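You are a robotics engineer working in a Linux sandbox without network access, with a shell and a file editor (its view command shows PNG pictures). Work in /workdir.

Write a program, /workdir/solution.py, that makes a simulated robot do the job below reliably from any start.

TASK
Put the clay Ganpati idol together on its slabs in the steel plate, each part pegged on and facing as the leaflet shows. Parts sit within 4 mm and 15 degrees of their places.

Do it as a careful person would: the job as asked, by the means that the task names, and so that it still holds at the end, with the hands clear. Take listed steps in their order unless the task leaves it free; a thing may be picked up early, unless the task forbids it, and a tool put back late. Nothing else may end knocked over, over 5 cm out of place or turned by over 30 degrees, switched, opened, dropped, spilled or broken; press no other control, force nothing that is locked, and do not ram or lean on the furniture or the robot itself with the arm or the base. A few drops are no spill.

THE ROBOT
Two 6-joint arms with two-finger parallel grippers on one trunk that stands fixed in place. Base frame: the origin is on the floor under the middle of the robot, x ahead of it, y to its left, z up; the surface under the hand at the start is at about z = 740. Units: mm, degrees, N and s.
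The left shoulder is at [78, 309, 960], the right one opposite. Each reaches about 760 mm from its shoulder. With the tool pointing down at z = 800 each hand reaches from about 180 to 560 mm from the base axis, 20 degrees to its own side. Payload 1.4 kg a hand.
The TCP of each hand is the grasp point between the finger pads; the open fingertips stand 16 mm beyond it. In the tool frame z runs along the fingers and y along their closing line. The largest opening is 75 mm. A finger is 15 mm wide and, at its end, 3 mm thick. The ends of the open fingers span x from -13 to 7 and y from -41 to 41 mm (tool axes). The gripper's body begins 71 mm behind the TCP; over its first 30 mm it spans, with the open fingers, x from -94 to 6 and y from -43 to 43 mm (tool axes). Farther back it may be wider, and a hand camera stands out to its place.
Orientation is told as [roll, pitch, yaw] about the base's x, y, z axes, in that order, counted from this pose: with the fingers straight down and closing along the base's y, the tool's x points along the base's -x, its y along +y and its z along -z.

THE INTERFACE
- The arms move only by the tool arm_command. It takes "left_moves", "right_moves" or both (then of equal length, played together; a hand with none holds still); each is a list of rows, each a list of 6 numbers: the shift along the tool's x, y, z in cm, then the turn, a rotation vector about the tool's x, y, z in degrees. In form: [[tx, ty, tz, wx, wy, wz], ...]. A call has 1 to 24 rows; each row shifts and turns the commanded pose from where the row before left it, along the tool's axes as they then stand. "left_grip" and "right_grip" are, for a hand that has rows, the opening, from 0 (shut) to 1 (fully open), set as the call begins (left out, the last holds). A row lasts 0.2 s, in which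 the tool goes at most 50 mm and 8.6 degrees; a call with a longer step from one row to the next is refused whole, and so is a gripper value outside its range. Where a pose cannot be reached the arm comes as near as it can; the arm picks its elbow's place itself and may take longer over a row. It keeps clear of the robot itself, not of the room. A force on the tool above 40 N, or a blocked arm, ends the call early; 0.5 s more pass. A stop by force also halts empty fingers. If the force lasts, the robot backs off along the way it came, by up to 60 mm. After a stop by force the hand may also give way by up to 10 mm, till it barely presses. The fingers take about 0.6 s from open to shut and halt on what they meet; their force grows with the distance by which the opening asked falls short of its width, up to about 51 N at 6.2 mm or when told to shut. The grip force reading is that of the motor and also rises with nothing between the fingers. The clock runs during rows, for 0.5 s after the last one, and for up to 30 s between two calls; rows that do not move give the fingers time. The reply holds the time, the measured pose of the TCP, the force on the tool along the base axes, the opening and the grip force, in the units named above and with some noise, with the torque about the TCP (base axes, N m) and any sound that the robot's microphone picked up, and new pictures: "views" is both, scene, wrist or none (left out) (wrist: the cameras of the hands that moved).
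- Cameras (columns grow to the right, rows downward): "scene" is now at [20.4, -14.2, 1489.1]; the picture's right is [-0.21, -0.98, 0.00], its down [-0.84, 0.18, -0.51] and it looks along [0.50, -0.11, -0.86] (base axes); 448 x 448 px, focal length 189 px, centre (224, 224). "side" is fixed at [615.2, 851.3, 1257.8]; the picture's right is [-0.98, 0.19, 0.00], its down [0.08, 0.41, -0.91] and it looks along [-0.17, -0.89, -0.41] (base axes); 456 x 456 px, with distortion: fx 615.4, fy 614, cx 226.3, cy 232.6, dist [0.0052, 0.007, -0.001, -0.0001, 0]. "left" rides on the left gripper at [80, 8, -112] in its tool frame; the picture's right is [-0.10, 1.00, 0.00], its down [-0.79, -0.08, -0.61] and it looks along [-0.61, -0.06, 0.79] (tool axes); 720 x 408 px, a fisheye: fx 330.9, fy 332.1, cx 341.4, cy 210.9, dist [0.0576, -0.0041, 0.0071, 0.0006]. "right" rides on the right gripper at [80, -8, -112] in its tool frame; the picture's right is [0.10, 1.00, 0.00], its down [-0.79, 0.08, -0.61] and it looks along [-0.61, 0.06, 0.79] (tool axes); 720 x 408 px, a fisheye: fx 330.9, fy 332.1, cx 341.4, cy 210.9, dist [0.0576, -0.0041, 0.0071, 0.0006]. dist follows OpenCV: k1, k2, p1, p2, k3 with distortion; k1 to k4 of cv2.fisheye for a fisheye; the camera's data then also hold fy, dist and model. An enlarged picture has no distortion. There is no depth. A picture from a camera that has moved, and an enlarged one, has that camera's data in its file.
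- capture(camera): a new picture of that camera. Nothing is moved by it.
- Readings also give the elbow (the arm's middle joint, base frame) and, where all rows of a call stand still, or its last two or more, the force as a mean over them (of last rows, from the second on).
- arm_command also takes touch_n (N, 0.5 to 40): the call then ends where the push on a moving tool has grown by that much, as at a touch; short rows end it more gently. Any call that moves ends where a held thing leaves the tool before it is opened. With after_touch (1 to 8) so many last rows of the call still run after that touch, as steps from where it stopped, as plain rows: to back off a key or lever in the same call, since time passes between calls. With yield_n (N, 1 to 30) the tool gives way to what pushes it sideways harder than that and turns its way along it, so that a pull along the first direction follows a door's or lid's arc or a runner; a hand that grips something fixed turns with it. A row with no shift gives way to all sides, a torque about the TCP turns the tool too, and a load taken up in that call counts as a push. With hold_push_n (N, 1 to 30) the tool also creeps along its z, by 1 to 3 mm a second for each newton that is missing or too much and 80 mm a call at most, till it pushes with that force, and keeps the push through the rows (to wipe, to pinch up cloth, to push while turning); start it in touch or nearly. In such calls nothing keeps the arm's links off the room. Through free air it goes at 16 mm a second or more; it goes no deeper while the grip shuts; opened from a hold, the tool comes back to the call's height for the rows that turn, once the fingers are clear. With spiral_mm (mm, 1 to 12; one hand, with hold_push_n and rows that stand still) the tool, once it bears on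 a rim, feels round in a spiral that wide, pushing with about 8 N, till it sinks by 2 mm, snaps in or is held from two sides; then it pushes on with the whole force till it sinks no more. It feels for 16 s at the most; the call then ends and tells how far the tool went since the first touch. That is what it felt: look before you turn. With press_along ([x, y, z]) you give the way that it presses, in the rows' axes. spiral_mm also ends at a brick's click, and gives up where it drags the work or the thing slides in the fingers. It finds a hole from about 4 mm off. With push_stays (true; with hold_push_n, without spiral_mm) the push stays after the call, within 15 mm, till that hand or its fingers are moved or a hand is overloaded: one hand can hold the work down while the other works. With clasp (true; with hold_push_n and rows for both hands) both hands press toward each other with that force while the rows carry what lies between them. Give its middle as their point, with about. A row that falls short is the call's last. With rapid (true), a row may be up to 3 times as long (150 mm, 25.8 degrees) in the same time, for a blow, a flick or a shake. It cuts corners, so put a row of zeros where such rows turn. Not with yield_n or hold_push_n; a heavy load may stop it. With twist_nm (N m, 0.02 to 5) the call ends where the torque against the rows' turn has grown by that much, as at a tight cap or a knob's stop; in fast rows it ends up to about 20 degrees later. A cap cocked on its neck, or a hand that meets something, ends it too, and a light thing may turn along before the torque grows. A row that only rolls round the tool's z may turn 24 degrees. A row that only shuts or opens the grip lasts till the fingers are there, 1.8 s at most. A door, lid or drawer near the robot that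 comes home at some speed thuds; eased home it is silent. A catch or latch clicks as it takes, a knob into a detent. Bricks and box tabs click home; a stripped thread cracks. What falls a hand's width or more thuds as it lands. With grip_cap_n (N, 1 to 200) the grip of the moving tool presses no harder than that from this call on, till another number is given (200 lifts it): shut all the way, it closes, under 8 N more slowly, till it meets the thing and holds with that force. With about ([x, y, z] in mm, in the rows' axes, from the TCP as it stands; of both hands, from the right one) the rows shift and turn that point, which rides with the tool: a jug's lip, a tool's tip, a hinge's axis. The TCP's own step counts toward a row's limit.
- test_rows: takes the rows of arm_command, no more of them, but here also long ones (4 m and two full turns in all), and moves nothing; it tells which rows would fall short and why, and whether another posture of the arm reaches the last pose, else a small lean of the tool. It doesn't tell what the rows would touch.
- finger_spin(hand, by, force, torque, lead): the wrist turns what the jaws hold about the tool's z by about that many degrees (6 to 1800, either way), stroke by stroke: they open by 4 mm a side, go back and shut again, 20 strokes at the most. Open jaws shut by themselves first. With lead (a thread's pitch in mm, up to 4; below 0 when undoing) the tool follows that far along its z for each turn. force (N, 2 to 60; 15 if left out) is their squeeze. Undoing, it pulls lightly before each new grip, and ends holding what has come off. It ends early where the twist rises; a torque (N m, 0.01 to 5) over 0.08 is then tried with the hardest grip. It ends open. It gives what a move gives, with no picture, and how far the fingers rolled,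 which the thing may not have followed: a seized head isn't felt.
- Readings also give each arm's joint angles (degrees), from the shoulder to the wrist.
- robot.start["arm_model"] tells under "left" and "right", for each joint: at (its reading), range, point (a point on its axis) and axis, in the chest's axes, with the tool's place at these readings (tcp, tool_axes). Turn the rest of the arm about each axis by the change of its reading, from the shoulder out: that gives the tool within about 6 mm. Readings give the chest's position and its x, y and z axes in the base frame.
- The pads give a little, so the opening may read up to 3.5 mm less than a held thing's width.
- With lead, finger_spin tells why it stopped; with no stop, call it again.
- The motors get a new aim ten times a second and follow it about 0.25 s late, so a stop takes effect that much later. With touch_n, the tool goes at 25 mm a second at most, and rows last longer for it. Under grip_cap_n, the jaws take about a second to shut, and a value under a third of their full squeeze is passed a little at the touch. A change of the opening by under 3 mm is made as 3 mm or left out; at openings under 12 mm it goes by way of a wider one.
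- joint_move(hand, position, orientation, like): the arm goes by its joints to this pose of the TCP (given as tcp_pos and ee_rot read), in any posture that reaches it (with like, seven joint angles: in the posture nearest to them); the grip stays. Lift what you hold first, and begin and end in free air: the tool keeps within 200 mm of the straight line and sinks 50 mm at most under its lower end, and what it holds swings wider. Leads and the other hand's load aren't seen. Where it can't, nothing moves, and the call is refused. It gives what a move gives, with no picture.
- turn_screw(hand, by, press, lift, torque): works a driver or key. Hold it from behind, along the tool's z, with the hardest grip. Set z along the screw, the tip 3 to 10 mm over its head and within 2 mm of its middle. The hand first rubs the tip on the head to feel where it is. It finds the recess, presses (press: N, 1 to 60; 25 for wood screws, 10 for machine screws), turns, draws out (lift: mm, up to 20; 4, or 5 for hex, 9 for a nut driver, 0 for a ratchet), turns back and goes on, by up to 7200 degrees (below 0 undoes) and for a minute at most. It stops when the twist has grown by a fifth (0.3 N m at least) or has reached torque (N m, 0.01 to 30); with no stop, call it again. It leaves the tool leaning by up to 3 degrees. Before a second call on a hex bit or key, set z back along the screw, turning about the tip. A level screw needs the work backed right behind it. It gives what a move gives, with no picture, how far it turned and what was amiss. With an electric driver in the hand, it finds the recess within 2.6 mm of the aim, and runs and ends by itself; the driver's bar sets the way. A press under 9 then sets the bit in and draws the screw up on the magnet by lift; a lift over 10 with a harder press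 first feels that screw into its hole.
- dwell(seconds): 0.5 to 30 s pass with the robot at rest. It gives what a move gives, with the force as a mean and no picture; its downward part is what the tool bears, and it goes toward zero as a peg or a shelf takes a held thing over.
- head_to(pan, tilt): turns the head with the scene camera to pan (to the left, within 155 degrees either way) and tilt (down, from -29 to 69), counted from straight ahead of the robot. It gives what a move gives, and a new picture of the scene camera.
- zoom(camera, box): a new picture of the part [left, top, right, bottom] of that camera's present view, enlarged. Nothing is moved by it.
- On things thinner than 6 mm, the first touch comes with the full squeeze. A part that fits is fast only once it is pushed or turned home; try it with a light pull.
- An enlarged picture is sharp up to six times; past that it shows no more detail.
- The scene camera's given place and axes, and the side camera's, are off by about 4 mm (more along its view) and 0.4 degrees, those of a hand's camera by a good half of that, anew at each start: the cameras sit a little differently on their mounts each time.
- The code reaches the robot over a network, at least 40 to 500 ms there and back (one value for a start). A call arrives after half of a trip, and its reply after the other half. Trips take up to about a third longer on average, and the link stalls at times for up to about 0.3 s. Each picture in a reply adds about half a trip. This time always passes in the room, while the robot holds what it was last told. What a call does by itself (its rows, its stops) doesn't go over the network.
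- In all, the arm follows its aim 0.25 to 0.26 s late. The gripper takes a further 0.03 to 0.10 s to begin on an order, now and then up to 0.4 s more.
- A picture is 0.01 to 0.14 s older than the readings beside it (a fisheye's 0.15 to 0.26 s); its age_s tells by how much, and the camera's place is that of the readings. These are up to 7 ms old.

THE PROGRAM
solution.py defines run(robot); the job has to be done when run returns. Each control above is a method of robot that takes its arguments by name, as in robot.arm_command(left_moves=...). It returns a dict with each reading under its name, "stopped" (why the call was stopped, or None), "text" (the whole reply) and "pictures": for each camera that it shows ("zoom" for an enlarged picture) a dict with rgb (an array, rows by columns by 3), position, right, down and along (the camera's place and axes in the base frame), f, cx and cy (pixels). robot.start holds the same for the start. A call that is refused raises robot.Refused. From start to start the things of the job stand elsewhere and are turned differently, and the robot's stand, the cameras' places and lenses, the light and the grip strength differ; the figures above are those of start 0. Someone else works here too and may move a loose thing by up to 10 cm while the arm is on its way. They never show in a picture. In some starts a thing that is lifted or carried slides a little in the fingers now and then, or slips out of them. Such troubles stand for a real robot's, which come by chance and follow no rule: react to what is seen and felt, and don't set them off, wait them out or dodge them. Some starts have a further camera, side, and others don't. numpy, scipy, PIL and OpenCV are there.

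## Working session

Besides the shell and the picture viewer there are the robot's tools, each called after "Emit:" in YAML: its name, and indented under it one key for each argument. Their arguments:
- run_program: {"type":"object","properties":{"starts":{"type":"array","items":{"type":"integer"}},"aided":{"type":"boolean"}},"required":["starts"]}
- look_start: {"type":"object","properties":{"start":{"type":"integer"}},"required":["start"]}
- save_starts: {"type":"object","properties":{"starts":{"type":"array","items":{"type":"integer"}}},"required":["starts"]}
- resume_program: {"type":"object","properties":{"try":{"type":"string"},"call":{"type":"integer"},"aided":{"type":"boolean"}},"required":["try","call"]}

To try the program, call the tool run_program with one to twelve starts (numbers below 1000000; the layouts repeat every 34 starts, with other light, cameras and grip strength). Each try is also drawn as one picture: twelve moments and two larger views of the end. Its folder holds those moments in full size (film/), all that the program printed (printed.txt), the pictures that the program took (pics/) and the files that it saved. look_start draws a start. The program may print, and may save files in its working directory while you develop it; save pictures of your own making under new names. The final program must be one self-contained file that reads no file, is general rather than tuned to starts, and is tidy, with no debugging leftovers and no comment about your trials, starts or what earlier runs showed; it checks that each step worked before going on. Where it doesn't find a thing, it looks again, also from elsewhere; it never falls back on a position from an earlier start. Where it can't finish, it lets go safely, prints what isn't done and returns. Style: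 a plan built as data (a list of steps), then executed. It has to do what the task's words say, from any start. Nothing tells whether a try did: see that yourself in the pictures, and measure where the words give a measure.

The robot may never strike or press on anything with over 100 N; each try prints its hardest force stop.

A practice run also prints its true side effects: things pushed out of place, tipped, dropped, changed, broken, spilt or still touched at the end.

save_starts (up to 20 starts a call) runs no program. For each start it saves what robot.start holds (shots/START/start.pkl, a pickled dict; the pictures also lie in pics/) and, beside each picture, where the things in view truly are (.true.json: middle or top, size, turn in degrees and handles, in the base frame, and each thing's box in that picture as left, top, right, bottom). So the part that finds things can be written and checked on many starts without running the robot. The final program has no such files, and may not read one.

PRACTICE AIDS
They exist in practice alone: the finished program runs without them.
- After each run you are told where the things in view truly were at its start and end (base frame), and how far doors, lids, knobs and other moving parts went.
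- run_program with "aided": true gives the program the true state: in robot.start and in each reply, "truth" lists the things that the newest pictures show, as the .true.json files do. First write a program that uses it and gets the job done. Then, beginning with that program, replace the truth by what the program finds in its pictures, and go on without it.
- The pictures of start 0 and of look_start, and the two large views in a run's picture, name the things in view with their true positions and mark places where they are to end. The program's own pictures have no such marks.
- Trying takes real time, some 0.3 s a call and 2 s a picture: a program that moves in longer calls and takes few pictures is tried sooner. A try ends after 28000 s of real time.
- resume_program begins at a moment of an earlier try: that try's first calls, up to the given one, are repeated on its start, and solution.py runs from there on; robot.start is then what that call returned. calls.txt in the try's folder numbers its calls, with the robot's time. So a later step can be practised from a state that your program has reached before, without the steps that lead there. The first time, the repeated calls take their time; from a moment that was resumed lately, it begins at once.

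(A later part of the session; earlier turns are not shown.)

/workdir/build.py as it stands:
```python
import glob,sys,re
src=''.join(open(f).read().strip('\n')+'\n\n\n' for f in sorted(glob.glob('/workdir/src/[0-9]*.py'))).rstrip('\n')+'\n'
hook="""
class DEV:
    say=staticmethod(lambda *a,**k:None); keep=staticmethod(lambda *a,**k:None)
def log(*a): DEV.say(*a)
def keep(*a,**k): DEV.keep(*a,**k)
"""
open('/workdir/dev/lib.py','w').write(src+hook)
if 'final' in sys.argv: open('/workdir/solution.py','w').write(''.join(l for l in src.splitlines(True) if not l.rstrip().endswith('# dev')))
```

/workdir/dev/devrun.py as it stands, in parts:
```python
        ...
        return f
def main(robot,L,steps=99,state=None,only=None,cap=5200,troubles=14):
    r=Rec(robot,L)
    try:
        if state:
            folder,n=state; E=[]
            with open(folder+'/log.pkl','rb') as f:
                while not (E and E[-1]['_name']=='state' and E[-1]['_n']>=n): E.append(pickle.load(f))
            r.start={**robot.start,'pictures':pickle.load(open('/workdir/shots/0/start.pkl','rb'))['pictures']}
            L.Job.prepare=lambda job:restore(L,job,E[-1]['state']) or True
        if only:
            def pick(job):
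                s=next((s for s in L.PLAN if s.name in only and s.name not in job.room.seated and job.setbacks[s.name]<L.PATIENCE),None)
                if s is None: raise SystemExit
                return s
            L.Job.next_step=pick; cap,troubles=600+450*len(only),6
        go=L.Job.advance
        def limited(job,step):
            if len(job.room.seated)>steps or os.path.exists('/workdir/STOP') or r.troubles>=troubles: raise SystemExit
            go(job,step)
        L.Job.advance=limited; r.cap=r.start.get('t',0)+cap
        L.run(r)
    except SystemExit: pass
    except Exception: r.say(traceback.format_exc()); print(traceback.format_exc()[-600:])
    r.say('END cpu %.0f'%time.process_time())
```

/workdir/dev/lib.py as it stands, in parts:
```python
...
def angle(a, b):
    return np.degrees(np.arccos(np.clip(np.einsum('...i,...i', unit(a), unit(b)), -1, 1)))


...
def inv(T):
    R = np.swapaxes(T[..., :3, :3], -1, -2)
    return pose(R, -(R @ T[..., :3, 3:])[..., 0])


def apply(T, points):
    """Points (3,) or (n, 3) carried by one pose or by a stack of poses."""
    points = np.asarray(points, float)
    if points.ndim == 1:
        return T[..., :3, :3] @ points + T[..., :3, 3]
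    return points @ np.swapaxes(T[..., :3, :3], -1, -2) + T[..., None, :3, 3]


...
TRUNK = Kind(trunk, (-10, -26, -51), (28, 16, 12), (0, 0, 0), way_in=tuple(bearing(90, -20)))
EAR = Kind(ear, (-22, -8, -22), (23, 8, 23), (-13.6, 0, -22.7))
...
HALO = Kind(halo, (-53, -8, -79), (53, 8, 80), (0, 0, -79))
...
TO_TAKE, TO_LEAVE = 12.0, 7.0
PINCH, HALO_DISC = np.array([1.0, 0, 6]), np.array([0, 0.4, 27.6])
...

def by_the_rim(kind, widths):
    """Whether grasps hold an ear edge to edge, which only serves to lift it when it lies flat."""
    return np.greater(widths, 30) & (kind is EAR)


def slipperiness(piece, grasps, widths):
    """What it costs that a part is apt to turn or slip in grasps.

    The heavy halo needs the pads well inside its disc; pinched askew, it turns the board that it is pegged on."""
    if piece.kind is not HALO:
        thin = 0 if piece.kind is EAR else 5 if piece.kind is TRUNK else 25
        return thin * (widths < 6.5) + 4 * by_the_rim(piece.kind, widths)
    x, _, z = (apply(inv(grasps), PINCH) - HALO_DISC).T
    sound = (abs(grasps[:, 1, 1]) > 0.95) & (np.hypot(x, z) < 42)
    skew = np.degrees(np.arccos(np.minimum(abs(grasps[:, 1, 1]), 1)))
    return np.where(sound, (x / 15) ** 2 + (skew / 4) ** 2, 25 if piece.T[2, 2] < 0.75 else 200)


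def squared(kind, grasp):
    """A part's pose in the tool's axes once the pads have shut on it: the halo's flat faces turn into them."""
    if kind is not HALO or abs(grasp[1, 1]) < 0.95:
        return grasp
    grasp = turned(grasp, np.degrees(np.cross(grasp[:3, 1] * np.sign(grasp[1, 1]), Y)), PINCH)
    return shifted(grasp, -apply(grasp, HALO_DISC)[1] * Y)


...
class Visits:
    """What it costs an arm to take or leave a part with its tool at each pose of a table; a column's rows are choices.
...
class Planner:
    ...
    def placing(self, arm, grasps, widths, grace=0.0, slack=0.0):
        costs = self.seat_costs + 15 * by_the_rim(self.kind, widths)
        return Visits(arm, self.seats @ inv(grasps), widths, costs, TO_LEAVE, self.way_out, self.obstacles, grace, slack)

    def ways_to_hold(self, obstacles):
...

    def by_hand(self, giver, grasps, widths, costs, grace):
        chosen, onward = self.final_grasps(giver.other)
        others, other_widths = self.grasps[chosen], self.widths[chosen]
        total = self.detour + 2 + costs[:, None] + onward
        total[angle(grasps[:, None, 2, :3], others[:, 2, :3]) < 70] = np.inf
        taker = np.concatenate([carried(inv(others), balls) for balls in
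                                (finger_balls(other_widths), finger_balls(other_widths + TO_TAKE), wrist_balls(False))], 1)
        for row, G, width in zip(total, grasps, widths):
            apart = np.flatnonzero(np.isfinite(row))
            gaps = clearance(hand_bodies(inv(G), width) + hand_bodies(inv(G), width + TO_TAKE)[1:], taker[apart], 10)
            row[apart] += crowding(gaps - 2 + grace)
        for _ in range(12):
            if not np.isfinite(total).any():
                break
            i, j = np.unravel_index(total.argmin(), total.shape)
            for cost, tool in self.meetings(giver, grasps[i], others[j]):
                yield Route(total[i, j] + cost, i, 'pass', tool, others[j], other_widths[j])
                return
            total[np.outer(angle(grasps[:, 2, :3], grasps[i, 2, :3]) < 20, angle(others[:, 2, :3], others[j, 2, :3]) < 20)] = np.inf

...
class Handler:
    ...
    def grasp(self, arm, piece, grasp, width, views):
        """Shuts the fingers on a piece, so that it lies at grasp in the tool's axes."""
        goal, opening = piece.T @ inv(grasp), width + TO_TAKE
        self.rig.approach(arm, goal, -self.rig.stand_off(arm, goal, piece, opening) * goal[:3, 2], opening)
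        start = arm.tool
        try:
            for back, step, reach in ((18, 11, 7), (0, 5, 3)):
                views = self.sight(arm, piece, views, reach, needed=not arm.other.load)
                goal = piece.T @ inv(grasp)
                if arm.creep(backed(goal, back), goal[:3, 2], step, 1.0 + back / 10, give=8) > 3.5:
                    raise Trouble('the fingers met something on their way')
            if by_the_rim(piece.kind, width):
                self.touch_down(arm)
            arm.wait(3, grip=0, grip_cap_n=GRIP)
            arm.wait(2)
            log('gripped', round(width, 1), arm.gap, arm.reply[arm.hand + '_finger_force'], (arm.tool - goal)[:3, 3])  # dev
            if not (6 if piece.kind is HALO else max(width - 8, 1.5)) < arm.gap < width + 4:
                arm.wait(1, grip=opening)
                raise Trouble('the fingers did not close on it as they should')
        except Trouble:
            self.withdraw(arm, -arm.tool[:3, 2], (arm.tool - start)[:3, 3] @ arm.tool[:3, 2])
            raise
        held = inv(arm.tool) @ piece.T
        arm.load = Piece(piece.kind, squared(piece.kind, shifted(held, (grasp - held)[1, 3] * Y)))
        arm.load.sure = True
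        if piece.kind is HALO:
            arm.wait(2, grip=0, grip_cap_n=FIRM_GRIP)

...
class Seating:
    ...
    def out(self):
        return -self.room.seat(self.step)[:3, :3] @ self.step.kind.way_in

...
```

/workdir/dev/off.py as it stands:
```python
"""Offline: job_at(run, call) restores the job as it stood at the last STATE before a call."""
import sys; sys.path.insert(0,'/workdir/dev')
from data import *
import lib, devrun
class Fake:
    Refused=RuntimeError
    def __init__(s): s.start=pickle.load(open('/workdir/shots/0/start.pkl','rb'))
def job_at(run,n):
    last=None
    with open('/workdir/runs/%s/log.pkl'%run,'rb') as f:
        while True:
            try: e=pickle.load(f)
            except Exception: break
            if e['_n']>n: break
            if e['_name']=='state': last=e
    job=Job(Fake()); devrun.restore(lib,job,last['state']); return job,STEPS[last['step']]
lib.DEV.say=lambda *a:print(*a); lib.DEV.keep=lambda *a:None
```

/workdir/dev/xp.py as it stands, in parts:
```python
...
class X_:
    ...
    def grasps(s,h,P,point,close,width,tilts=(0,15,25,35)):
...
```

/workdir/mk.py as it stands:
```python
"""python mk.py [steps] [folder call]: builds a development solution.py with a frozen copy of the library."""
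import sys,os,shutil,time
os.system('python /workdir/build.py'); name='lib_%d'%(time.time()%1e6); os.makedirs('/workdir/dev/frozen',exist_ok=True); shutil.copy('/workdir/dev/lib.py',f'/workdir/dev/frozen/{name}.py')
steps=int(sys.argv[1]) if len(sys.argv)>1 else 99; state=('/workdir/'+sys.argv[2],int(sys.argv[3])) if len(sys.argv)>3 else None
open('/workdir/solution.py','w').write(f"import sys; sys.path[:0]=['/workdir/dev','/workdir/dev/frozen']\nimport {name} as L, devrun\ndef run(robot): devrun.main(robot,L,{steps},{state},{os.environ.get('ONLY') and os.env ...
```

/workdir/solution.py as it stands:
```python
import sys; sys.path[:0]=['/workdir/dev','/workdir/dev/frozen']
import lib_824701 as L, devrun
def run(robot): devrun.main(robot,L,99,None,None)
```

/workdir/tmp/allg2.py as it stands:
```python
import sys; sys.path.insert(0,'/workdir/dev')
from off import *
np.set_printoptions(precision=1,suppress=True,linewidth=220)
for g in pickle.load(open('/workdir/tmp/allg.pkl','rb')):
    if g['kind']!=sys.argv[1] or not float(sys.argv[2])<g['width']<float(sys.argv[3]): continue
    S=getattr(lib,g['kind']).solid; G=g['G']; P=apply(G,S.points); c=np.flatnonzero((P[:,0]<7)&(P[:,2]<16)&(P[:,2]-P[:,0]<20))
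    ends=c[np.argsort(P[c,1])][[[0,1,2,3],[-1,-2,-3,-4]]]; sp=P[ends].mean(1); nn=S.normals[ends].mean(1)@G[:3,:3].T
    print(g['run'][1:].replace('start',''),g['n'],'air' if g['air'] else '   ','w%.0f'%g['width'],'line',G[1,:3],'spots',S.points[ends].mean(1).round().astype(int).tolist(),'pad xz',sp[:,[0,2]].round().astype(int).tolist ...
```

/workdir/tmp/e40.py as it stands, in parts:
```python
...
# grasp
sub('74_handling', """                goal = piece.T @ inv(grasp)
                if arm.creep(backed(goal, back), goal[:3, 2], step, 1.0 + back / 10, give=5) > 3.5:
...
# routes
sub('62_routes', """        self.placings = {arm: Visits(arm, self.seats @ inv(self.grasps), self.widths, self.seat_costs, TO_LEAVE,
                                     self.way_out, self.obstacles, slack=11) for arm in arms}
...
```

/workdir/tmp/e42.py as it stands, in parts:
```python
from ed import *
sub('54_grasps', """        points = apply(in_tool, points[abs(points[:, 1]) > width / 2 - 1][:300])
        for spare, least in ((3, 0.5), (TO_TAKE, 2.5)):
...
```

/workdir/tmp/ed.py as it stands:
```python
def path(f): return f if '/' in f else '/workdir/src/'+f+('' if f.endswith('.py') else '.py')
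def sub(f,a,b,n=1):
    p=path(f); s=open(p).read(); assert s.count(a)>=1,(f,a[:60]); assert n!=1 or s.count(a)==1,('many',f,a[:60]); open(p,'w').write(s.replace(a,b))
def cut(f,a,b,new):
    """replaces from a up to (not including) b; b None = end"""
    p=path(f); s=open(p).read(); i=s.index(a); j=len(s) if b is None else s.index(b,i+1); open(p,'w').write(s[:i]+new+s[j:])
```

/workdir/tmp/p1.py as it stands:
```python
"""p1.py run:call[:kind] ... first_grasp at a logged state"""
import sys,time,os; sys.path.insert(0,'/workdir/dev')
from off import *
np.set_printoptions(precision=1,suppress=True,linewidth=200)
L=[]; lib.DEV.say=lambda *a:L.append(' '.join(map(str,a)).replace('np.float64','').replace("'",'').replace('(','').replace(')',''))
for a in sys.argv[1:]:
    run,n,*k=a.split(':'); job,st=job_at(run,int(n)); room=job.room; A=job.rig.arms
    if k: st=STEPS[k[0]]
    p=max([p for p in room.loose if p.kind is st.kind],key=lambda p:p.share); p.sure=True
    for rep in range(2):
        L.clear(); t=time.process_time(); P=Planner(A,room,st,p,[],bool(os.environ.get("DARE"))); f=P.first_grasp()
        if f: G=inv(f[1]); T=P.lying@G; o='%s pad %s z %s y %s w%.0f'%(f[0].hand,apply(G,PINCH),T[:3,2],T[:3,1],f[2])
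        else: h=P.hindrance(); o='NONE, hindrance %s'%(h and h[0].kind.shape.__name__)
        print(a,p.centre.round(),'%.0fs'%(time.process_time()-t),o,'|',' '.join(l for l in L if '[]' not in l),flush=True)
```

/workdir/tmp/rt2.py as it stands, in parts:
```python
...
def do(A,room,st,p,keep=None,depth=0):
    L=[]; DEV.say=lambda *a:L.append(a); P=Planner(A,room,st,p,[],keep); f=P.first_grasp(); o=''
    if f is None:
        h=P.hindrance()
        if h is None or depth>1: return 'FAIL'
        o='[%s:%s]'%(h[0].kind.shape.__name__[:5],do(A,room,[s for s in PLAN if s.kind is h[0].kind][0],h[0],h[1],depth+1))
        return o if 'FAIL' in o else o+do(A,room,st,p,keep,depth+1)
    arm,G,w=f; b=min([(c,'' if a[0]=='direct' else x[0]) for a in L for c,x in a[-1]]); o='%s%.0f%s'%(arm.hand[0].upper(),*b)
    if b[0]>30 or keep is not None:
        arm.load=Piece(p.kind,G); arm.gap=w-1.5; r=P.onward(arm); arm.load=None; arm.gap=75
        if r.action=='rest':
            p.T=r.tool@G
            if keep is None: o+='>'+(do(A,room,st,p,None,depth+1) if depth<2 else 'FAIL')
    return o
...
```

```bash
cd /workdir && python tmp/allg2.py EAR 9 70 | cut -c1-190
```

```text
17_13 1443     w14 line [-0.4 -0.9 -0. ] spots [[-10, 7, -11], [-17, -7, -11]] pad xz [[-1, 16], [-1, 15]] sk [4 0] g-0.4/1 L2/6 L1/1 put
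17_5 1400     w42 line [ 1. -0. -0.] spots [[-21, 0, -3], [22, 0, 0]] pad xz [[7, 7], [6, 10]] sk [5 4] g-1.8/2 L3/6 L2/7 !where_it_was_seen L1/1 !where_it_was_seen
17_6 2037     w35 line [-0.1  0.  -1. ] spots [[-13, -1, 14], [-18, 4, -22]] pad xz [[7, 11], [4, 15]] sk [47  5] g-33.8/2 !it_as_they_should !no_way_to_take_it !no_way_to_take_it !no_way_to
18_2 1319     w42 line [ 1. -0.  0.] spots [[-21, 0, -8], [22, 0, 1]] pad xz [[7, 7], [2, 0]] sk [12 10] g-1.6/2 L2/1 L1/3 v-0
18_2 1405     w42 line [ 0.5 -0.  -0.9] spots [[-6, 0, 20], [11, 0, -19]] pad xz [[2, 14], [-3, 15]] sk [6 6] g-2.0/2 L1/3 L1/0 >
18_7 1545     w35 line [-0.  0. -1.] spots [[-14, -1, 13], [-18, 3, -22]] pad xz [[7, 13], [5, 15]] sk [23  6] g+0.4/1 L0/1 L1/0 !where_it_was_seen L1/0 >
18_8 1274     w42 line [-1.  0. -0.] spots [[22, 0, 0], [-21, 0, -7]] pad xz [[2, 8], [0, 15]] sk [10 11] g-1.7/1 L1/1 L1/2 put
18_8 1344     w16 line [0.8 0.5 0.3] spots [[-20, -2, -21], [-9, 6, -15]] pad xz [[0, 16], [-3, 16]] sk [19 29] g-3.0/4 !LEFT !no_way_to_take_it
20_35 1517     w43 line [-1.   0.   0.2] spots [[21, -1, -4], [-20, 0, 7]] pad xz [[7, 15], [5, 16]] sk [8 7] g-2.0/3 L0/1 L2/0 >
20_35 1649     w14 line [-0.3  0.9  0.3] spots [[-12, -7, -2], [-15, 6, 8]] pad xz [[4, 16], [2, 11]] sk [38 18] g-0.4/3 L2/11? L2/11 v-1
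20_36 1410     w42 line [ 1. -0.  0.] spots [[-21, 0, -7], [22, 0, 1]] pad xz [[7, 7], [2, 0]] sk [11 10] g-1.5/3 L1/1 L1/2 v-1
20_36 1497     w42 line [ 0.5  0.  -0.9] spots [[-6, 0, 20], [11, 0, -19]] pad xz [[2, 13], [-3, 13]] sk [6 6] g-1.7/1 L1/1 L2/1 >
20_37 1676     w14 line [-0.3  0.9  0.3] spots [[-11, -7, -1], [-16, 6, 8]] pad xz [[7, 15], [4, 12]] sk [37 15] g-1.5/2 L3/15 L1/3 v0 !no_way_to_take_it !no_way_to_take_it
20_42 1409     w44 line [ 0.9 -0.  -0.5] spots [[-20, 0, 10], [19, 0, -12]] pad xz [[6, 12], [6, 12]] sk [3 1] g-1.6/1 L2/1 L1/3 v-0
20_42 1491     w14 line [-0.4 -0.9  0. ] spots [[-10, 7, -12], [-17, -7, -12]] pad xz [[3, 15], [3, 15]] sk [4 0] g-0.3/1 L2/1 L1/1 put
20_42 1651     w42 line [-0.5 -0.   0.9] spots [[11, 1, -19], [-6, 0, 20]] pad xz [[5, 14], [0, 16]] sk [6 6] g-1.7/2 L1/2 L1/1 v9 v-0
20_44 1285     w42 line [-1.  0.  0.] spots [[22, 0, 0], [-21, 0, -7]] pad xz [[3, 1], [7, 7]] sk [10 11] g-1.7/1 L1/1 L1/1 put
20_44 1450     w36 line [ 0.2  0.1 -1. ] spots [[-14, 0, 13], [-7, 2, -22]] pad xz [[6, 13], [5, 12]] sk [9 4] g-0.4/1 L2/1 L1/2 !where_it_was_seen L0/1 !where_it_was_seen
20_48 1975     w44 line [ 0.9 -0.1 -0.5] spots [[-20, 1, 9], [19, -1, -12]] pad xz [[1, 12], [2, 14]] sk [4 2] g-1.6/2 L1/1 L2/1 !where_it_was_seen L0/1 >
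20_49 1434     w52 line [ 0.6 -0.   0.8] spots [[-20, -2, -21], [8, -2, 20]] pad xz [[0, 15], [6, 16]] sk [20 76] g-52.1/17 !it_as_they_should
20_49 1471     w41 line [ 1.  -0.1 -0.2] spots [[-21, 0, 1], [18, -2, -11]] pad xz [[7, 13], [6, 16]] sk [16 46] g-2.4/5 L1/0 L1/1 >
20_49 1759     w15 line [ 1.   0.3 -0.1] spots [[-21, -1, -18], [-6, 3, -21]] pad xz [[0, 16], [1, 16]] sk [13  9] g-1.5/3 L2/6 L2/3 !hing_on_their_way L1/1 >
20_51 1328     w14 line [ 0.2  1.  -0. ] spots [[-14, -7, -15], [-12, 7, -15]] pad xz [[7, 11], [7, 12]] sk [4 6] g-0.1/2 L1/1 L1/3 put
20_51 1493     w14 line [0.2 1.  0. ] spots [[-14, -7, -15], [-12, 7, -15]] pad xz [[7, 11], [7, 11]] sk [4 4] g-0.5/2 L1/1 L0/1 put
22_102 1599     w14 line [0.2 1.  0. ] spots [[-14, -8, -18], [-12, 8, -18]] pad xz [[4, 15], [4, 15]] sk [2 2] g+0.4/2 L0/2 !LEFT
22_102 1679     w42 line [ 1. -0. -0.] spots [[-21, 0, -2], [22, 0, 0]] pad xz [[-3, 16], [0, 16]] sk [5 4] g-42.5/14 !it_as_they_should
22_102 1717     w44 line [ 0.9  0.  -0.4] spots [[-20, -1, 9], [19, 0, -10]] pad xz [[7, 15], [7, 15]] sk [5 1] g-3.6/4 L3/5 L1/1 >
22_102 1852     w14 line [0.7 0.7 0. ] spots [[-19, -5, -12], [0, 2, -10]] pad xz [[6, 8], [5, 16]] sk [23 68] g-0.9/5 L5/15 L1/2 >
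22_102 1893 air w41 line [-0.4  0.2  0.9] spots [[11, -1, -20], [-5, 1, 20]] pad xz [[6, 3], [-1, -3]] sk [13 11] g-1.9/1 !ut_of_the_fingers !owhere_to_be_seen
22_103 1299     w43 line [-0.8  0.   0.6] spots [[18, 0, -13], [-19, 0, 10]] pad xz [[5, 14], [6, 12]] sk [3 4] g-1.4/3 L0/1 L2/1 >
22_103 1432     w14 line [-0.3  0.9  0.3] spots [[-12, -7, -2], [-15, 6, 8]] pad xz [[3, 16], [1, 11]] sk [39 18] g-1.5/2 L3/11? L3/10 v-1
22_105 1966     w14 line [-0.3  0.9  0.3] spots [[-11, -7, -1], [-16, 6, 8]] pad xz [[7, 16], [4, 12]] sk [38 16] g-1.3/3 L1/11 L1/3 v-0 !no_way_to_take_it !no_way_to_take_it
22_108 1461     w42 line [ 1. -0. -0.] spots [[-21, 0, -11], [22, 0, 0]] pad xz [[7, 13], [2, 2]] sk [16 15] g-1.5/2 L1/1 L0/0 put
22_108 1621     w36 line [-0.2 -0.1  1. ] spots [[-7, 0, -22], [-16, -2, 12]] pad xz [[-1, 16], [1, 16]] sk [ 4 13] g-35.6/10 !it_as_they_should
22_108 1663     w43 line [-0.7  0.   0.7] spots [[16, -2, -15], [-18, -1, 11]] pad xz [[-1, 16], [4, 16]] sk [30 16] g-1.9/5 L2/2 L1/1 !_cannot_get_there L0/1 !_cannot_get_there
22_108 2069     w42 line [-0.5  0.   0.9] spots [[11, 0, -19], [-6, 0, 20]] pad xz [[2, 15], [-3, 15]] sk [6 6] g-1.8/4 L1/2 L1/1 !_cannot_get_there L0/0 !_cannot_get_there
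22_110 1380     w44 line [ 0.9  0.  -0.5] spots [[-19, 0, 10], [19, 0, -12]] pad xz [[7, 10], [6, 10]] sk [6 1] g-1.8/3 L2/2 L1/1 v-0
22_110 1477     w14 line [-0.4 -0.9 -0. ] spots [[-10, 7, -12], [-17, -7, -12]] pad xz [[3, 15], [3, 15]] sk [3 1] g-0.4/2 L1/1 L2/1 put
22_110 1697     w42 line [-0.5 -0.   0.9] spots [[11, 0, -19], [-6, 0, 20]] pad xz [[6, 13], [1, 14]] sk [6 6] g-1.7/2 L2/1 L1/1 v1
22_112 1290     w44 line [-0.9 -0.   0.5] spots [[19, 0, -11], [-20, 0, 9]] pad xz [[2, 16], [3, 16]] sk [1 3] g-1.8/3 L0/0 L2/1 >
22_113 1616     w44 line [-0.9  0.   0.5] spots [[19, 1, -11], [-19, 1, 10]] pad xz [[2, 16], [1, 16]] sk [9 8] g-1.6/3 L1/1 L1/1 >
22_116 2120     w44 line [ 0.9 -0.1 -0.5] spots [[-20, 1, 9], [19, -1, -12]] pad xz [[1, 12], [1, 15]] sk [4 2] g-1.7/3 L1/1 L3/1 >
22_117 1683     w42 line [ 1.  -0.  -0.1] spots [[-21, -1, 2], [22, 0, -2]] pad xz [[6, 15], [6, 16]] sk [6 1] g-2.2/2 L2/0 L1/1 >
22_117 1968     w43 line [-0.7  0.   0.7] spots [[16, 0, -16], [-19, 0, 11]] pad xz [[5, 13], [7, 10]] sk [6 8] g-2.7/2 L2/2 L2/3 >
22_120 2057     w44 line [ 0.9 -0.1 -0.5] spots [[-20, 1, 9], [19, -1, -12]] pad xz [[0, 13], [1, 15]] sk [4 2] g-1.7/3 L2/1 L1/1 >
```

```bash
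cd /workdir && python tmp/allg2.py TRUNK 3 70 | cut -c1-190 | grep -v "^1[78]_"; python tmp/allg2.py MODAK 3 70 | cut -c1-190 | grep '!';  python tmp/allg2.py MOUSE 3 70 | cut -c1-190 | grep '!'
```

```text
20_35 1385     w13 line [0.9 0.2 0.4] spots [[-3, -19, -38], [15, -16, -40]] pad xz [[3, 15], [7, 6]] sk [34 64] g+0.2/2 L4/5 L2/1 >
20_35 1425 air w16 line [ 0.8 -0.5  0.1] spots [[-8, -12, -18], [7, -21, -27]] pad xz [[7, 5], [3, 15]] sk [40 37] g-1.4/1 L1/3 L1/1 v-1
20_36 2143     w19 line [-1. -0. -0.] spots [[10, -7, 0], [-10, -8, 0]] pad xz [[7, 7], [7, 8]] sk [6 2] g+4.4/1 L2/9 L2/1 >
20_36 2190 air w9 line [-0.4  0.7  0.6] spots [[20, -23, -46], [-2, 13, -2]] pad xz [[7, 10], [3, -1]] sk [16  5] g-0.3/2 L1/3 L1/0 v-1
20_37 1378     w32 line [-0.3  0.8 -0.5] spots [[3, -15, 6], [-1, 14, -6]] pad xz [[2, 10], [1, 3]] sk [13 14] g-6.2/3 L4/17? L3/3 put
20_37 1446     w9 line [ 0.2  1.  -0.1] spots [[13, -25, -42], [17, -15, -45]] pad xz [[6, 16], [4, 16]] sk [27 17] g+1.7/1 L1/4 L1/1 v-1
20_42 1206     w7 line [0.7 0.3 0.7] spots [[-3, 7, -5], [3, 12, -1]] pad xz [[5, 15], [4, 13]] sk [19 18] g-0.9/1 L0/2 L1/4 >
20_42 1252 air w9 line [-0.4  0.7  0.6] spots [[21, -23, -46], [-2, 13, -2]] pad xz [[7, 9], [3, -1]] sk [16  5] g+0.0/1 L1/3 L1/1 v4 v-2 !nk_unseated_False
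20_44 1137     w7 line [0.6 0.3 0.7] spots [[-4, 4, -4], [3, 10, -1]] pad xz [[6, 11], [5, 6]] sk [74 34] g-2.5/1 L6/23? L2/10 !where_it_was_seen L2/11 >
20_44 1198 air w12 line [ 0.1  1.  -0. ] spots [[5, -25, -41], [6, -12, -39]] pad xz [[6, 7], [7, 6]] sk [ 9 20] g+0.2/0 L1/1 L1/0 v-1
20_48 1585     w19 line [ 0.8  0.5 -0.3] spots [[-7, -13, 4], [7, -6, -10]] pad xz [[6, 8], [4, 16]] sk [27 25] g-1.3/2 L1/1 L1/1 put
20_48 1658     w9 line [-0.1  1.  -0. ] spots [[20, -25, -42], [18, -15, -42]] pad xz [[1, 15], [2, 16]] sk [ 5 17] g-0.1/1 L8/13 !LEFT
20_48 1748     w19 line [-1. -0.  0.] spots [[10, -7, 1], [-10, -7, 1]] pad xz [[6, 7], [6, 7]] sk [2 2] g-0.2/1 L1/1 L1/1 >
20_48 1791 air w9 line [-0.4  0.7  0.6] spots [[20, -23, -46], [-2, 13, -2]] pad xz [[7, 13], [2, 2]] sk [17  5] g-0.2/1 L1/2 L1/1 v-1
20_49 1242     w9 line [-0.6 -0.4  0.7] spots [[22, -18, -46], [16, -22, -39]] pad xz [[7, 13], [7, 13]] sk [4 9] g-0.4/1 L1/3 L1/1 put
20_49 1307     w9 line [-0.4  0.7  0.6] spots [[20, -23, -47], [-2, 13, -2]] pad xz [[7, 10], [3, -1]] sk [18  4] g-0.2/2 L2/6? L2/1 v-1
20_51 1174     w6 line [-0.5 -0.5 -0.7] spots [[3, 13, -2], [-2, 7, -5]] pad xz [[4, 12], [7, 12]] sk [13 43] g-2.7/3 L5/17 L3/11 !where_it_was_seen L5/23 >
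20_51 1240 air w9 line [-0.4  0.7  0.6] spots [[20, -23, -47], [-2, 13, -2]] pad xz [[7, 11], [2, 0]] sk [18  4] g-0.2/1 L0/4 L1/0 v-2
22_102 1462     w19 line [-1.  -0.3 -0. ] spots [[9, -5, 1], [-9, -12, -5]] pad xz [[0, 11], [-7, 13]] sk [19 21] g-1.0/3 L0/1 L2/1 >
22_102 1503 air w9 line [-0.4  0.7  0.6] spots [[20, -23, -47], [-2, 13, -2]] pad xz [[7, 11], [2, 0]] sk [17  4] g-0.1/1 L0/0 L1/4 v-1
22_103 1159     w15 line [ 0.9 -0.3  0.1] spots [[-6, -13, -26], [8, -18, -25]] pad xz [[5, 16], [6, 16]] sk [10  5] g-0.5/1 L1/1 L2/1 >
22_103 1201 air w14 line [ 0.7 -0.5  0.4] spots [[-3, -15, -37], [7, -22, -30]] pad xz [[7, 9], [7, 8]] sk [ 7 13] g-0.6/1 L2/1 L1/0 v-1
22_105 1693     w32 line [-0.3  0.8 -0.5] spots [[3, -15, 6], [-1, 14, -6]] pad xz [[1, 10], [-1, 3]] sk [14 14] g-1.2/3 L2/1 L1/0 put
22_105 1768     w9 line [-0.6  0.1  0.8] spots [[24, -21, -44], [-6, -6, 9]] pad xz [[2, 15], [-8, 8]] sk [16 12] g-0.5/1 L3/7 L1/1 v-1
22_108 1331     w5 line [ 0.  -0.3 -0.9] spots [[-3, 11, -1], [3, 9, -6]] pad xz [[4, 6], [1, 10]] sk [ 8 12] g-0.9/1 L1/1 L2/1 >
22_108 1373 air w9 line [-0.4  0.7  0.6] spots [[20, -23, -47], [-2, 13, -2]] pad xz [[7, 10], [2, -1]] sk [18  4] g+0.0/1 L2/3 L1/1 v-0
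22_110 1227     w7 line [0.7 0.4 0.6] spots [[-3, 7, -5], [3, 13, -2]] pad xz [[6, 13], [4, 11]] sk [29 14] g-0.9/1 L2/10 L2/1 >
22_110 1277 air w9 line [-0.4  0.7  0.6] spots [[21, -23, -46], [-2, 13, -2]] pad xz [[7, 13], [3, 3]] sk [16  5] g-0.2/1 L1/2 L1/1 v-1
22_112 1161     w19 line [ 1.  -0.3  0. ] spots [[-9, -5, 1], [9, -12, -6]] pad xz [[-1, 15], [6, 12]] sk [21 22] g-0.4/5 L4/12 L2/2 >
22_112 1201 air w9 line [-0.4  0.7  0.6] spots [[20, -23, -47], [-2, 13, -2]] pad xz [[7, 14], [2, 4]] sk [17  4] g-0.1/1 L1/3 L0/0 v-1
22_116 2678     w20 line [ 0.8  0.6 -0. ] spots [[-7, -15, -5], [8, -2, 2]] pad xz [[2, 16], [6, 11]] sk [26 17] g-1.5/2 L2/5 L1/2 put
22_116 2749     w9 line [-0.4  0.7  0.6] spots [[24, -23, -42], [-2, 13, -3]] pad xz [[2, 16], [6, 10]] sk [15 16] g-0.6/1 L1/3 L1/1 v-1
22_117 1513     w9 line [-0.6  0.1  0.8] spots [[25, -21, -43], [-6, -7, 9]] pad xz [[7, 10], [-3, 16]] sk [14 12] g-0.5/5 L1/2 L1/1 put
22_117 1579     w9 line [-0.4  0.7  0.6] spots [[21, -23, -46], [-2, 13, -2]] pad xz [[7, 10], [5, -1]] sk [15  5] g+0.2/2 L3/7 L2/3 v-1
22_120 1796     w19 line [ 1.  -0.2  0. ] spots [[-9, -5, 1], [9, -11, -3]] pad xz [[2, 7], [6, 7]] sk [14 13] g-1.1/2 L1/1 L1/1 >
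22_120 1833 air w9 line [ 0.2  1.  -0.1] spots [[12, -25, -42], [17, -15, -45]] pad xz [[7, 15], [3, 15]] sk [29 17] g+0.6/3 L2/2 !LEFT !no_way_to_take_it !no_way_to_take_it !no_way_to_take_
17_0 818     w18 line [ 0. -1.  0.] spots [[5, 10, -2], [5, -8, -2]] pad xz [[2, 13], [2, 13]] sk [1 0] g-1.3/3 L1/1 L1/3? v-1 !_sit_as_it_should !owhere_to_be_seen
17_6 794     w18 line [ 0.  1. -0.] spots [[4, -8, -2], [5, 10, -2]] pad xz [[6, 12], [5, 12]] sk [0 1] g-1.3/1 L1/1 L2/3 !fingers_as_it_did L2/5 v-1
18_10 665     w13 line [-0.  1.  0.] spots [[-1, -7, 2], [-7, 8, 9]] pad xz [[-2, 16], [-4, 7]] sk [57 26] g-0.2/2 L1/2 L0/4 !fingers_as_it_did L1/1 v-1
22_120 972 air w39 line [-1.   0.1 -0. ] spots [[19, -3, -4], [-20, 1, 4]] pad xz [[3, 15], [1, 7]] sk [47 10] g-0.8/3 L3/6 L2/2 !LEFT L5/4? !id_in_the_fingers
```

```bash
cd /workdir && cat > tmp/e43.py <<'E'
from ed import *
cut('54_grasps', "def by_the_rim(", "def squared(", '''def slipperiness(piece, grasps, widths):
    """What it costs that a part is apt to turn or slip in grasps.

    The trunk slips when held by its tail. The heavy halo needs the pads well inside its disc; pinched askew, it turns
    the board that it is pegged on."""
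    pads = apply(inv(grasps), PINCH)
    if piece.kind is TRUNK:
        return 5 * (widths < 6.5) + (np.minimum(pads[:, 2] + 15, 0) / 12) ** 2
    if piece.kind is not HALO:
        return 25 * (widths < 6.5) * (piece.kind is not EAR)
    x, _, z = (pads - HALO_DISC).T
    sound = (abs(grasps[:, 1, 1]) > 0.95) & (np.hypot(x, z) < 42)
    skew = np.degrees(np.arccos(np.minimum(abs(grasps[:, 1, 1]), 1)))
    return np.where(sound, (x / 15) ** 2 + (skew / 4) ** 2, 25 if piece.T[2, 2] < 0.75 else 200)


''')
sub('62_routes', """        costs = self.seat_costs + 15 * by_the_rim(self.kind, widths)
        return Visits(arm, self.seats @ inv(grasps), widths, costs, TO_LEAVE, self.way_out, self.obstacles, grace, slack)
""", """        return Visits(arm, self.seats @ inv(grasps), widths, self.seat_costs, TO_LEAVE, self.way_out, self.obstacles,
                      grace, slack)
""")
sub('62_routes', """    def by_hand(self, giver, grasps, widths, costs, grace):
""", """    def by_hand(self, giver, grasps, widths, costs, grace):
        \"\"\"A route by way of the other hand. An ear is not taken edge to edge, since it would shoot out.\"\"\"
""")
sub('62_routes', """        total[angle(grasps[:, None, 2, :3], others[:, 2, :3]) < 70] = np.inf
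""", """        total[(angle(grasps[:, None, 2, :3], others[:, 2, :3]) < 70) | (other_widths > 30) & (self.kind is EAR)] = np.inf
""")
sub('74_handling', "            if by_the_rim(piece.kind, width):\n", "            if piece.kind is EAR and piece.T[2, 2] < 0.75:\n")
E
cd tmp && python e43.py && cd .. && python build.py && sed -i 's/P=Planner(A,room,st,p,\[\],keep)/P=Planner(A,room,st,p,[],False,keep)/' tmp/rt2.py && cd tmp && (ONLY=trunk,ear python rt2.py 0 1 2 3 4 5 6 7 8 9 > a.txt 2>&1 & ONLY=trunk,ear python rt2.py 10 11 12 13 14 15 16 17 18 19 > b.txt 2>&1; wait; cat a.txt b.txt)
```

```text
Traceback (most recent call last):
  File "/workdir/tmp/rt2.py", line 19, in <module>
    room,A=world(s); out=[]; t=time.process_time()
           ~~~~~^^^
  File "/workdir/tmp/rt.py", line 5, in world
    B,boards,others=pickle.load(open(f'tmp/room_{s}.pkl','rb'))[:3]; P=pickle.load(open(f'tmp/poses_{s}.pkl','rb')); B=B.copy(); B[2,3]=TABLE
                                ~~~~^^^^^^^^^^^^^^^^^^^^^^^^^^
FileNotFoundError: [Errno 2] No such file or directory: 'tmp/room_0.pkl'
Traceback (most recent call last):
  File "/workdir/tmp/rt2.py", line 19, in <module>
    room,A=world(s); out=[]; t=time.process_time()
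           ~~~~~^^^
  File "/workdir/tmp/rt.py", line 5, in world
    B,boards,others=pickle.load(open(f'tmp/room_{s}.pkl','rb'))[:3]; P=pickle.load(open(f'tmp/poses_{s}.pkl','rb')); B=B.copy(); B[2,3]=TABLE
                                ~~~~^^^^^^^^^^^^^^^^^^^^^^^^^^
FileNotFoundError: [Errno 2] No such file or directory: 'tmp/room_10.pkl'
```

```bash
cd /workdir && ls tmp/room_*.pkl | tr '\n' ' '; (ONLY=trunk,ear python tmp/rt2.py 0 1 3 4 5 6 > tmp/a.txt 2>&1 & ONLY=trunk,ear python tmp/rt2.py 7 10 14 15 17 19 > tmp/b.txt 2>&1; wait; cat tmp/a.txt tmp/b.txt)
```

```text
tmp/room_0.pkl tmp/room_1.pkl tmp/room_10.pkl tmp/room_11.pkl tmp/room_12.pkl tmp/room_14.pkl tmp/room_15.pkl tmp/room_16.pkl tmp/room_17.pkl tmp/room_19.pkl tmp/room_2.pkl tmp/room_3.pkl tmp/room_4.pkl tmp/room_5.pkl tmp/room_6.pkl tmp/room_7.pkl tmp/room_8.pkl tmp/room_9.pkl Traceback (most recent call last):
  File "/workdir/tmp/rt2.py", line 19, in <module>
    room,A=world(s); out=[]; t=time.process_time()
           ~~~~~^^^
  File "/workdir/tmp/rt.py", line 6, in world
    others=[post_on(b) for b in boards if b.centre[1]>B[1,3]]+[b for b in others if b.half[0]!=13]; others=[Box(shifted(b.T,-23*Z),b.half-[8,8,0]) if abs(b.T[2,3]-695)<6 else b for b in others]; room=Room(B,boards,others); r=Fake(); A=[Arm(r,h) for h in HANDS]; A[0].other,A[1].other=A[1],A[0]
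            ^^^^^^^
NameError: name 'post_on' is not defined
Traceback (most recent call last):
  File "/workdir/tmp/rt2.py", line 19, in <module>
    room,A=world(s); out=[]; t=time.process_time()
           ~~~~~^^^
  File "/workdir/tmp/rt.py", line 6, in world
    others=[post_on(b) for b in boards if b.centre[1]>B[1,3]]+[b for b in others if b.half[0]!=13]; others=[Box(shifted(b.T,-23*Z),b.half-[8,8,0]) if abs(b.T[2,3]-695)<6 else b for b in others]; room=Room(B,boards,others); r=Fake(); A=[Arm(r,h) for h in HANDS]; A[0].other,A[1].other=A[1],A[0]
            ^^^^^^^
NameError: name 'post_on' is not defined
```

```bash
cd /workdir && sed -i 's/for rep in range(2)/for rep in range(1)/' tmp/p1.py && args() { for s in $@; do for k in trunk "left ear"; do n=$(awk -v k="$k" '$0 ~ "STATE "k {f=1} f && /PICK/ {print $1; exit}' runs/022_start$s/say.txt); m=$(awk -v n=$n '$1+0>n && /STATE/ {print $1; exit}' runs/022_start$s/say.txt); [ -n "$n" ] && echo 022_start$s:$n; done; done; }; (python tmp/p1.py $(args 102 103 105 108 110) > tmp/a.txt 2>&1 & python tmp/p1.py $(args 112 116 117 120) > tmp/b.txt 2>&1; wait; cat tmp/a.txt tmp/b.txt | cut -c1-210)
```

```text
022_start102:1446 [514. 126. 767.] 10s left pad [-1.2 -2.5  1.6] z [ 0.3 -0.1 -1. ] y [-0.4  0.9 -0.2] w19 | detours left 47 [37.5, rest, 17.7, pass] detours right 17 [38.9, rest, 20.2, pass]
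022_start102:1829 [ 530. -277.  788.] 6s right pad [ 3.1  0.  15.4] z [ 0.  -0.2 -1. ] y [ 1.   0.1 -0. ] w5 | direct [7.9, right]
022_start103:1135 [744. 142. 756.] 7s left pad [  6.4 -10.9 -44.8] z [ 0.7 -0.3 -0.6] y [0.4 0.9 0.1] w13 | detours left 3 [56.9, rest, 38.3, pass]
022_start103:1413 [ 585. -457.  774.] 7s right pad [-15.6  -3.1  12.9] z [ 0.4 -0.1 -0.9] y [0.9 0.2 0.3] w14 | direct [10.6, right] detours right 35 [43.7, rest, 25.0, rest, 17.4, rest]
022_start105:1676 [623. 150. 770.] 8s left pad [1.3 0.  0.8] z [ 0.7 -0.2 -0.7] y [0.3 1.  0. ] w32 | detours left 13 [40.9, rest, 22.8, rest, 22.4, pass] detours right 1 [64.1, rest, 46.0, rest, 40.8, pass]
022_start105:1948 [ 586. -631.  773.] 6s right pad [-14.3  -2.7  12.9] z [ 0.5 -0.4 -0.8] y [0.8 0.5 0.3] w14 | direct [11.9, right] detours right 20 [42.1, rest, 18.1, rest]
022_start108:1271 [610.  95. 753.] 9s left pad [ -3.8  -7.2 -23.3] z [ 0.4  0.1 -0.9] y [-0.9  0.3 -0.4] w16 | detours left 15 [44.2, rest, 21.1, pass] detours right 7 [43.0, rest, 21.6, pass]
022_start108:1600 [429. 344. 746.] 8s left pad [ 4.9 -7.5  2.9] z [-0.2  0.1 -1. ] y [0.4 0.9 0. ] w40 | direct [14.4, left] detours left 27 [40.1, rest, 14.7, pass]
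022_start110:1205 [753. 282. 758.] 17s NONE, hindrance None | 
022_start110:1456 [537. 256. 774.] 9s left pad [-14.6   0.4  -1.3] z [ 0.2 -0.1 -1. ] y [0.7 0.7 0. ] w14 | detours left 70 [43.3, rest, 17.3, rest, 14.2, rest, 18.6, pass]
022_start112:1136 [599. 188. 759.] 9s left pad [ 2.6 17.4 -4.5] z [ 0.4 -0.3 -0.8] y [0.9 0.3 0.3] w7 | detours left 18 [40.1, rest, 20.4, pass]
022_start112:1411 [ 473. -554.  763.] 7s right pad [-17.8  -4.9 -17.4] z [ 0.3 -0.7 -0.6] y [ 0.8  0.6 -0.3] w15 | detours right 30 [38.3, rest, 21.7, pass]
022_start116:1994 [339. 324. 742.] 7s left pad [-0.9 -7.  -0.7] z [ 0.1  0.4 -0.9] y [-1.   0.2  0. ] w44 | detours left 15 [40.9, rest, 18.3, pass]
022_start116:2098 [339. 324. 742.] 8s left pad [-1.2 -4.8 -1.6] z [-0.  0. -1.] y [ 1.  -0.2 -0. ] w44 | detours left 18 [40.9, rest, 14.0, pass] detours right 1 [48.6, rest]
022_start117:1492 [654. 232. 754.] 8s left pad [ 26.8 -25.3 -35.3] z [ 0.3 -0.2 -0.9] y [ 0.5  0.9 -0.1] w9 | direct [16.3, left] detours left 7 [45.6, rest, 19.9, rest, 21.5, rest, 27.3, pass]
022_start117:1812 [ 557. -479.  774.] 5s right pad [ 6.  -0.   5.6] z [ 0.2 -0.6 -0.8] y [ 0.9  0.4 -0. ] w5 | direct [4.4, right]
022_start120:1773 [502. 245. 767.] 9s left pad [ 0.3 -6.4  1.3] z [ 0.2 -0.2 -0.9] y [-0.6  0.7 -0.3] w19 | detours left 58 [39.6, rest, 16.4, pass] detours right 2 [54.0, rest, 31.9, pass]
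022_start120:2038 [240. 313. 748.] 8s left pad [-1.2 -4.8 -1.5] z [ 0.  0. -1.] y [1.  0.1 0. ] w44 | direct [16.3, left] detours left 11 [41.6, rest, 14.2, pass] detours right 1 [44.6, rest]
```

```bash
cd /workdir && rm -f STOP KILL && sed -i 's/cap=5200,troubles=14/cap=5400,troubles=18/' dev/devrun.py && python mk.py && cp -r src src_023
```

```text
(no output)
```

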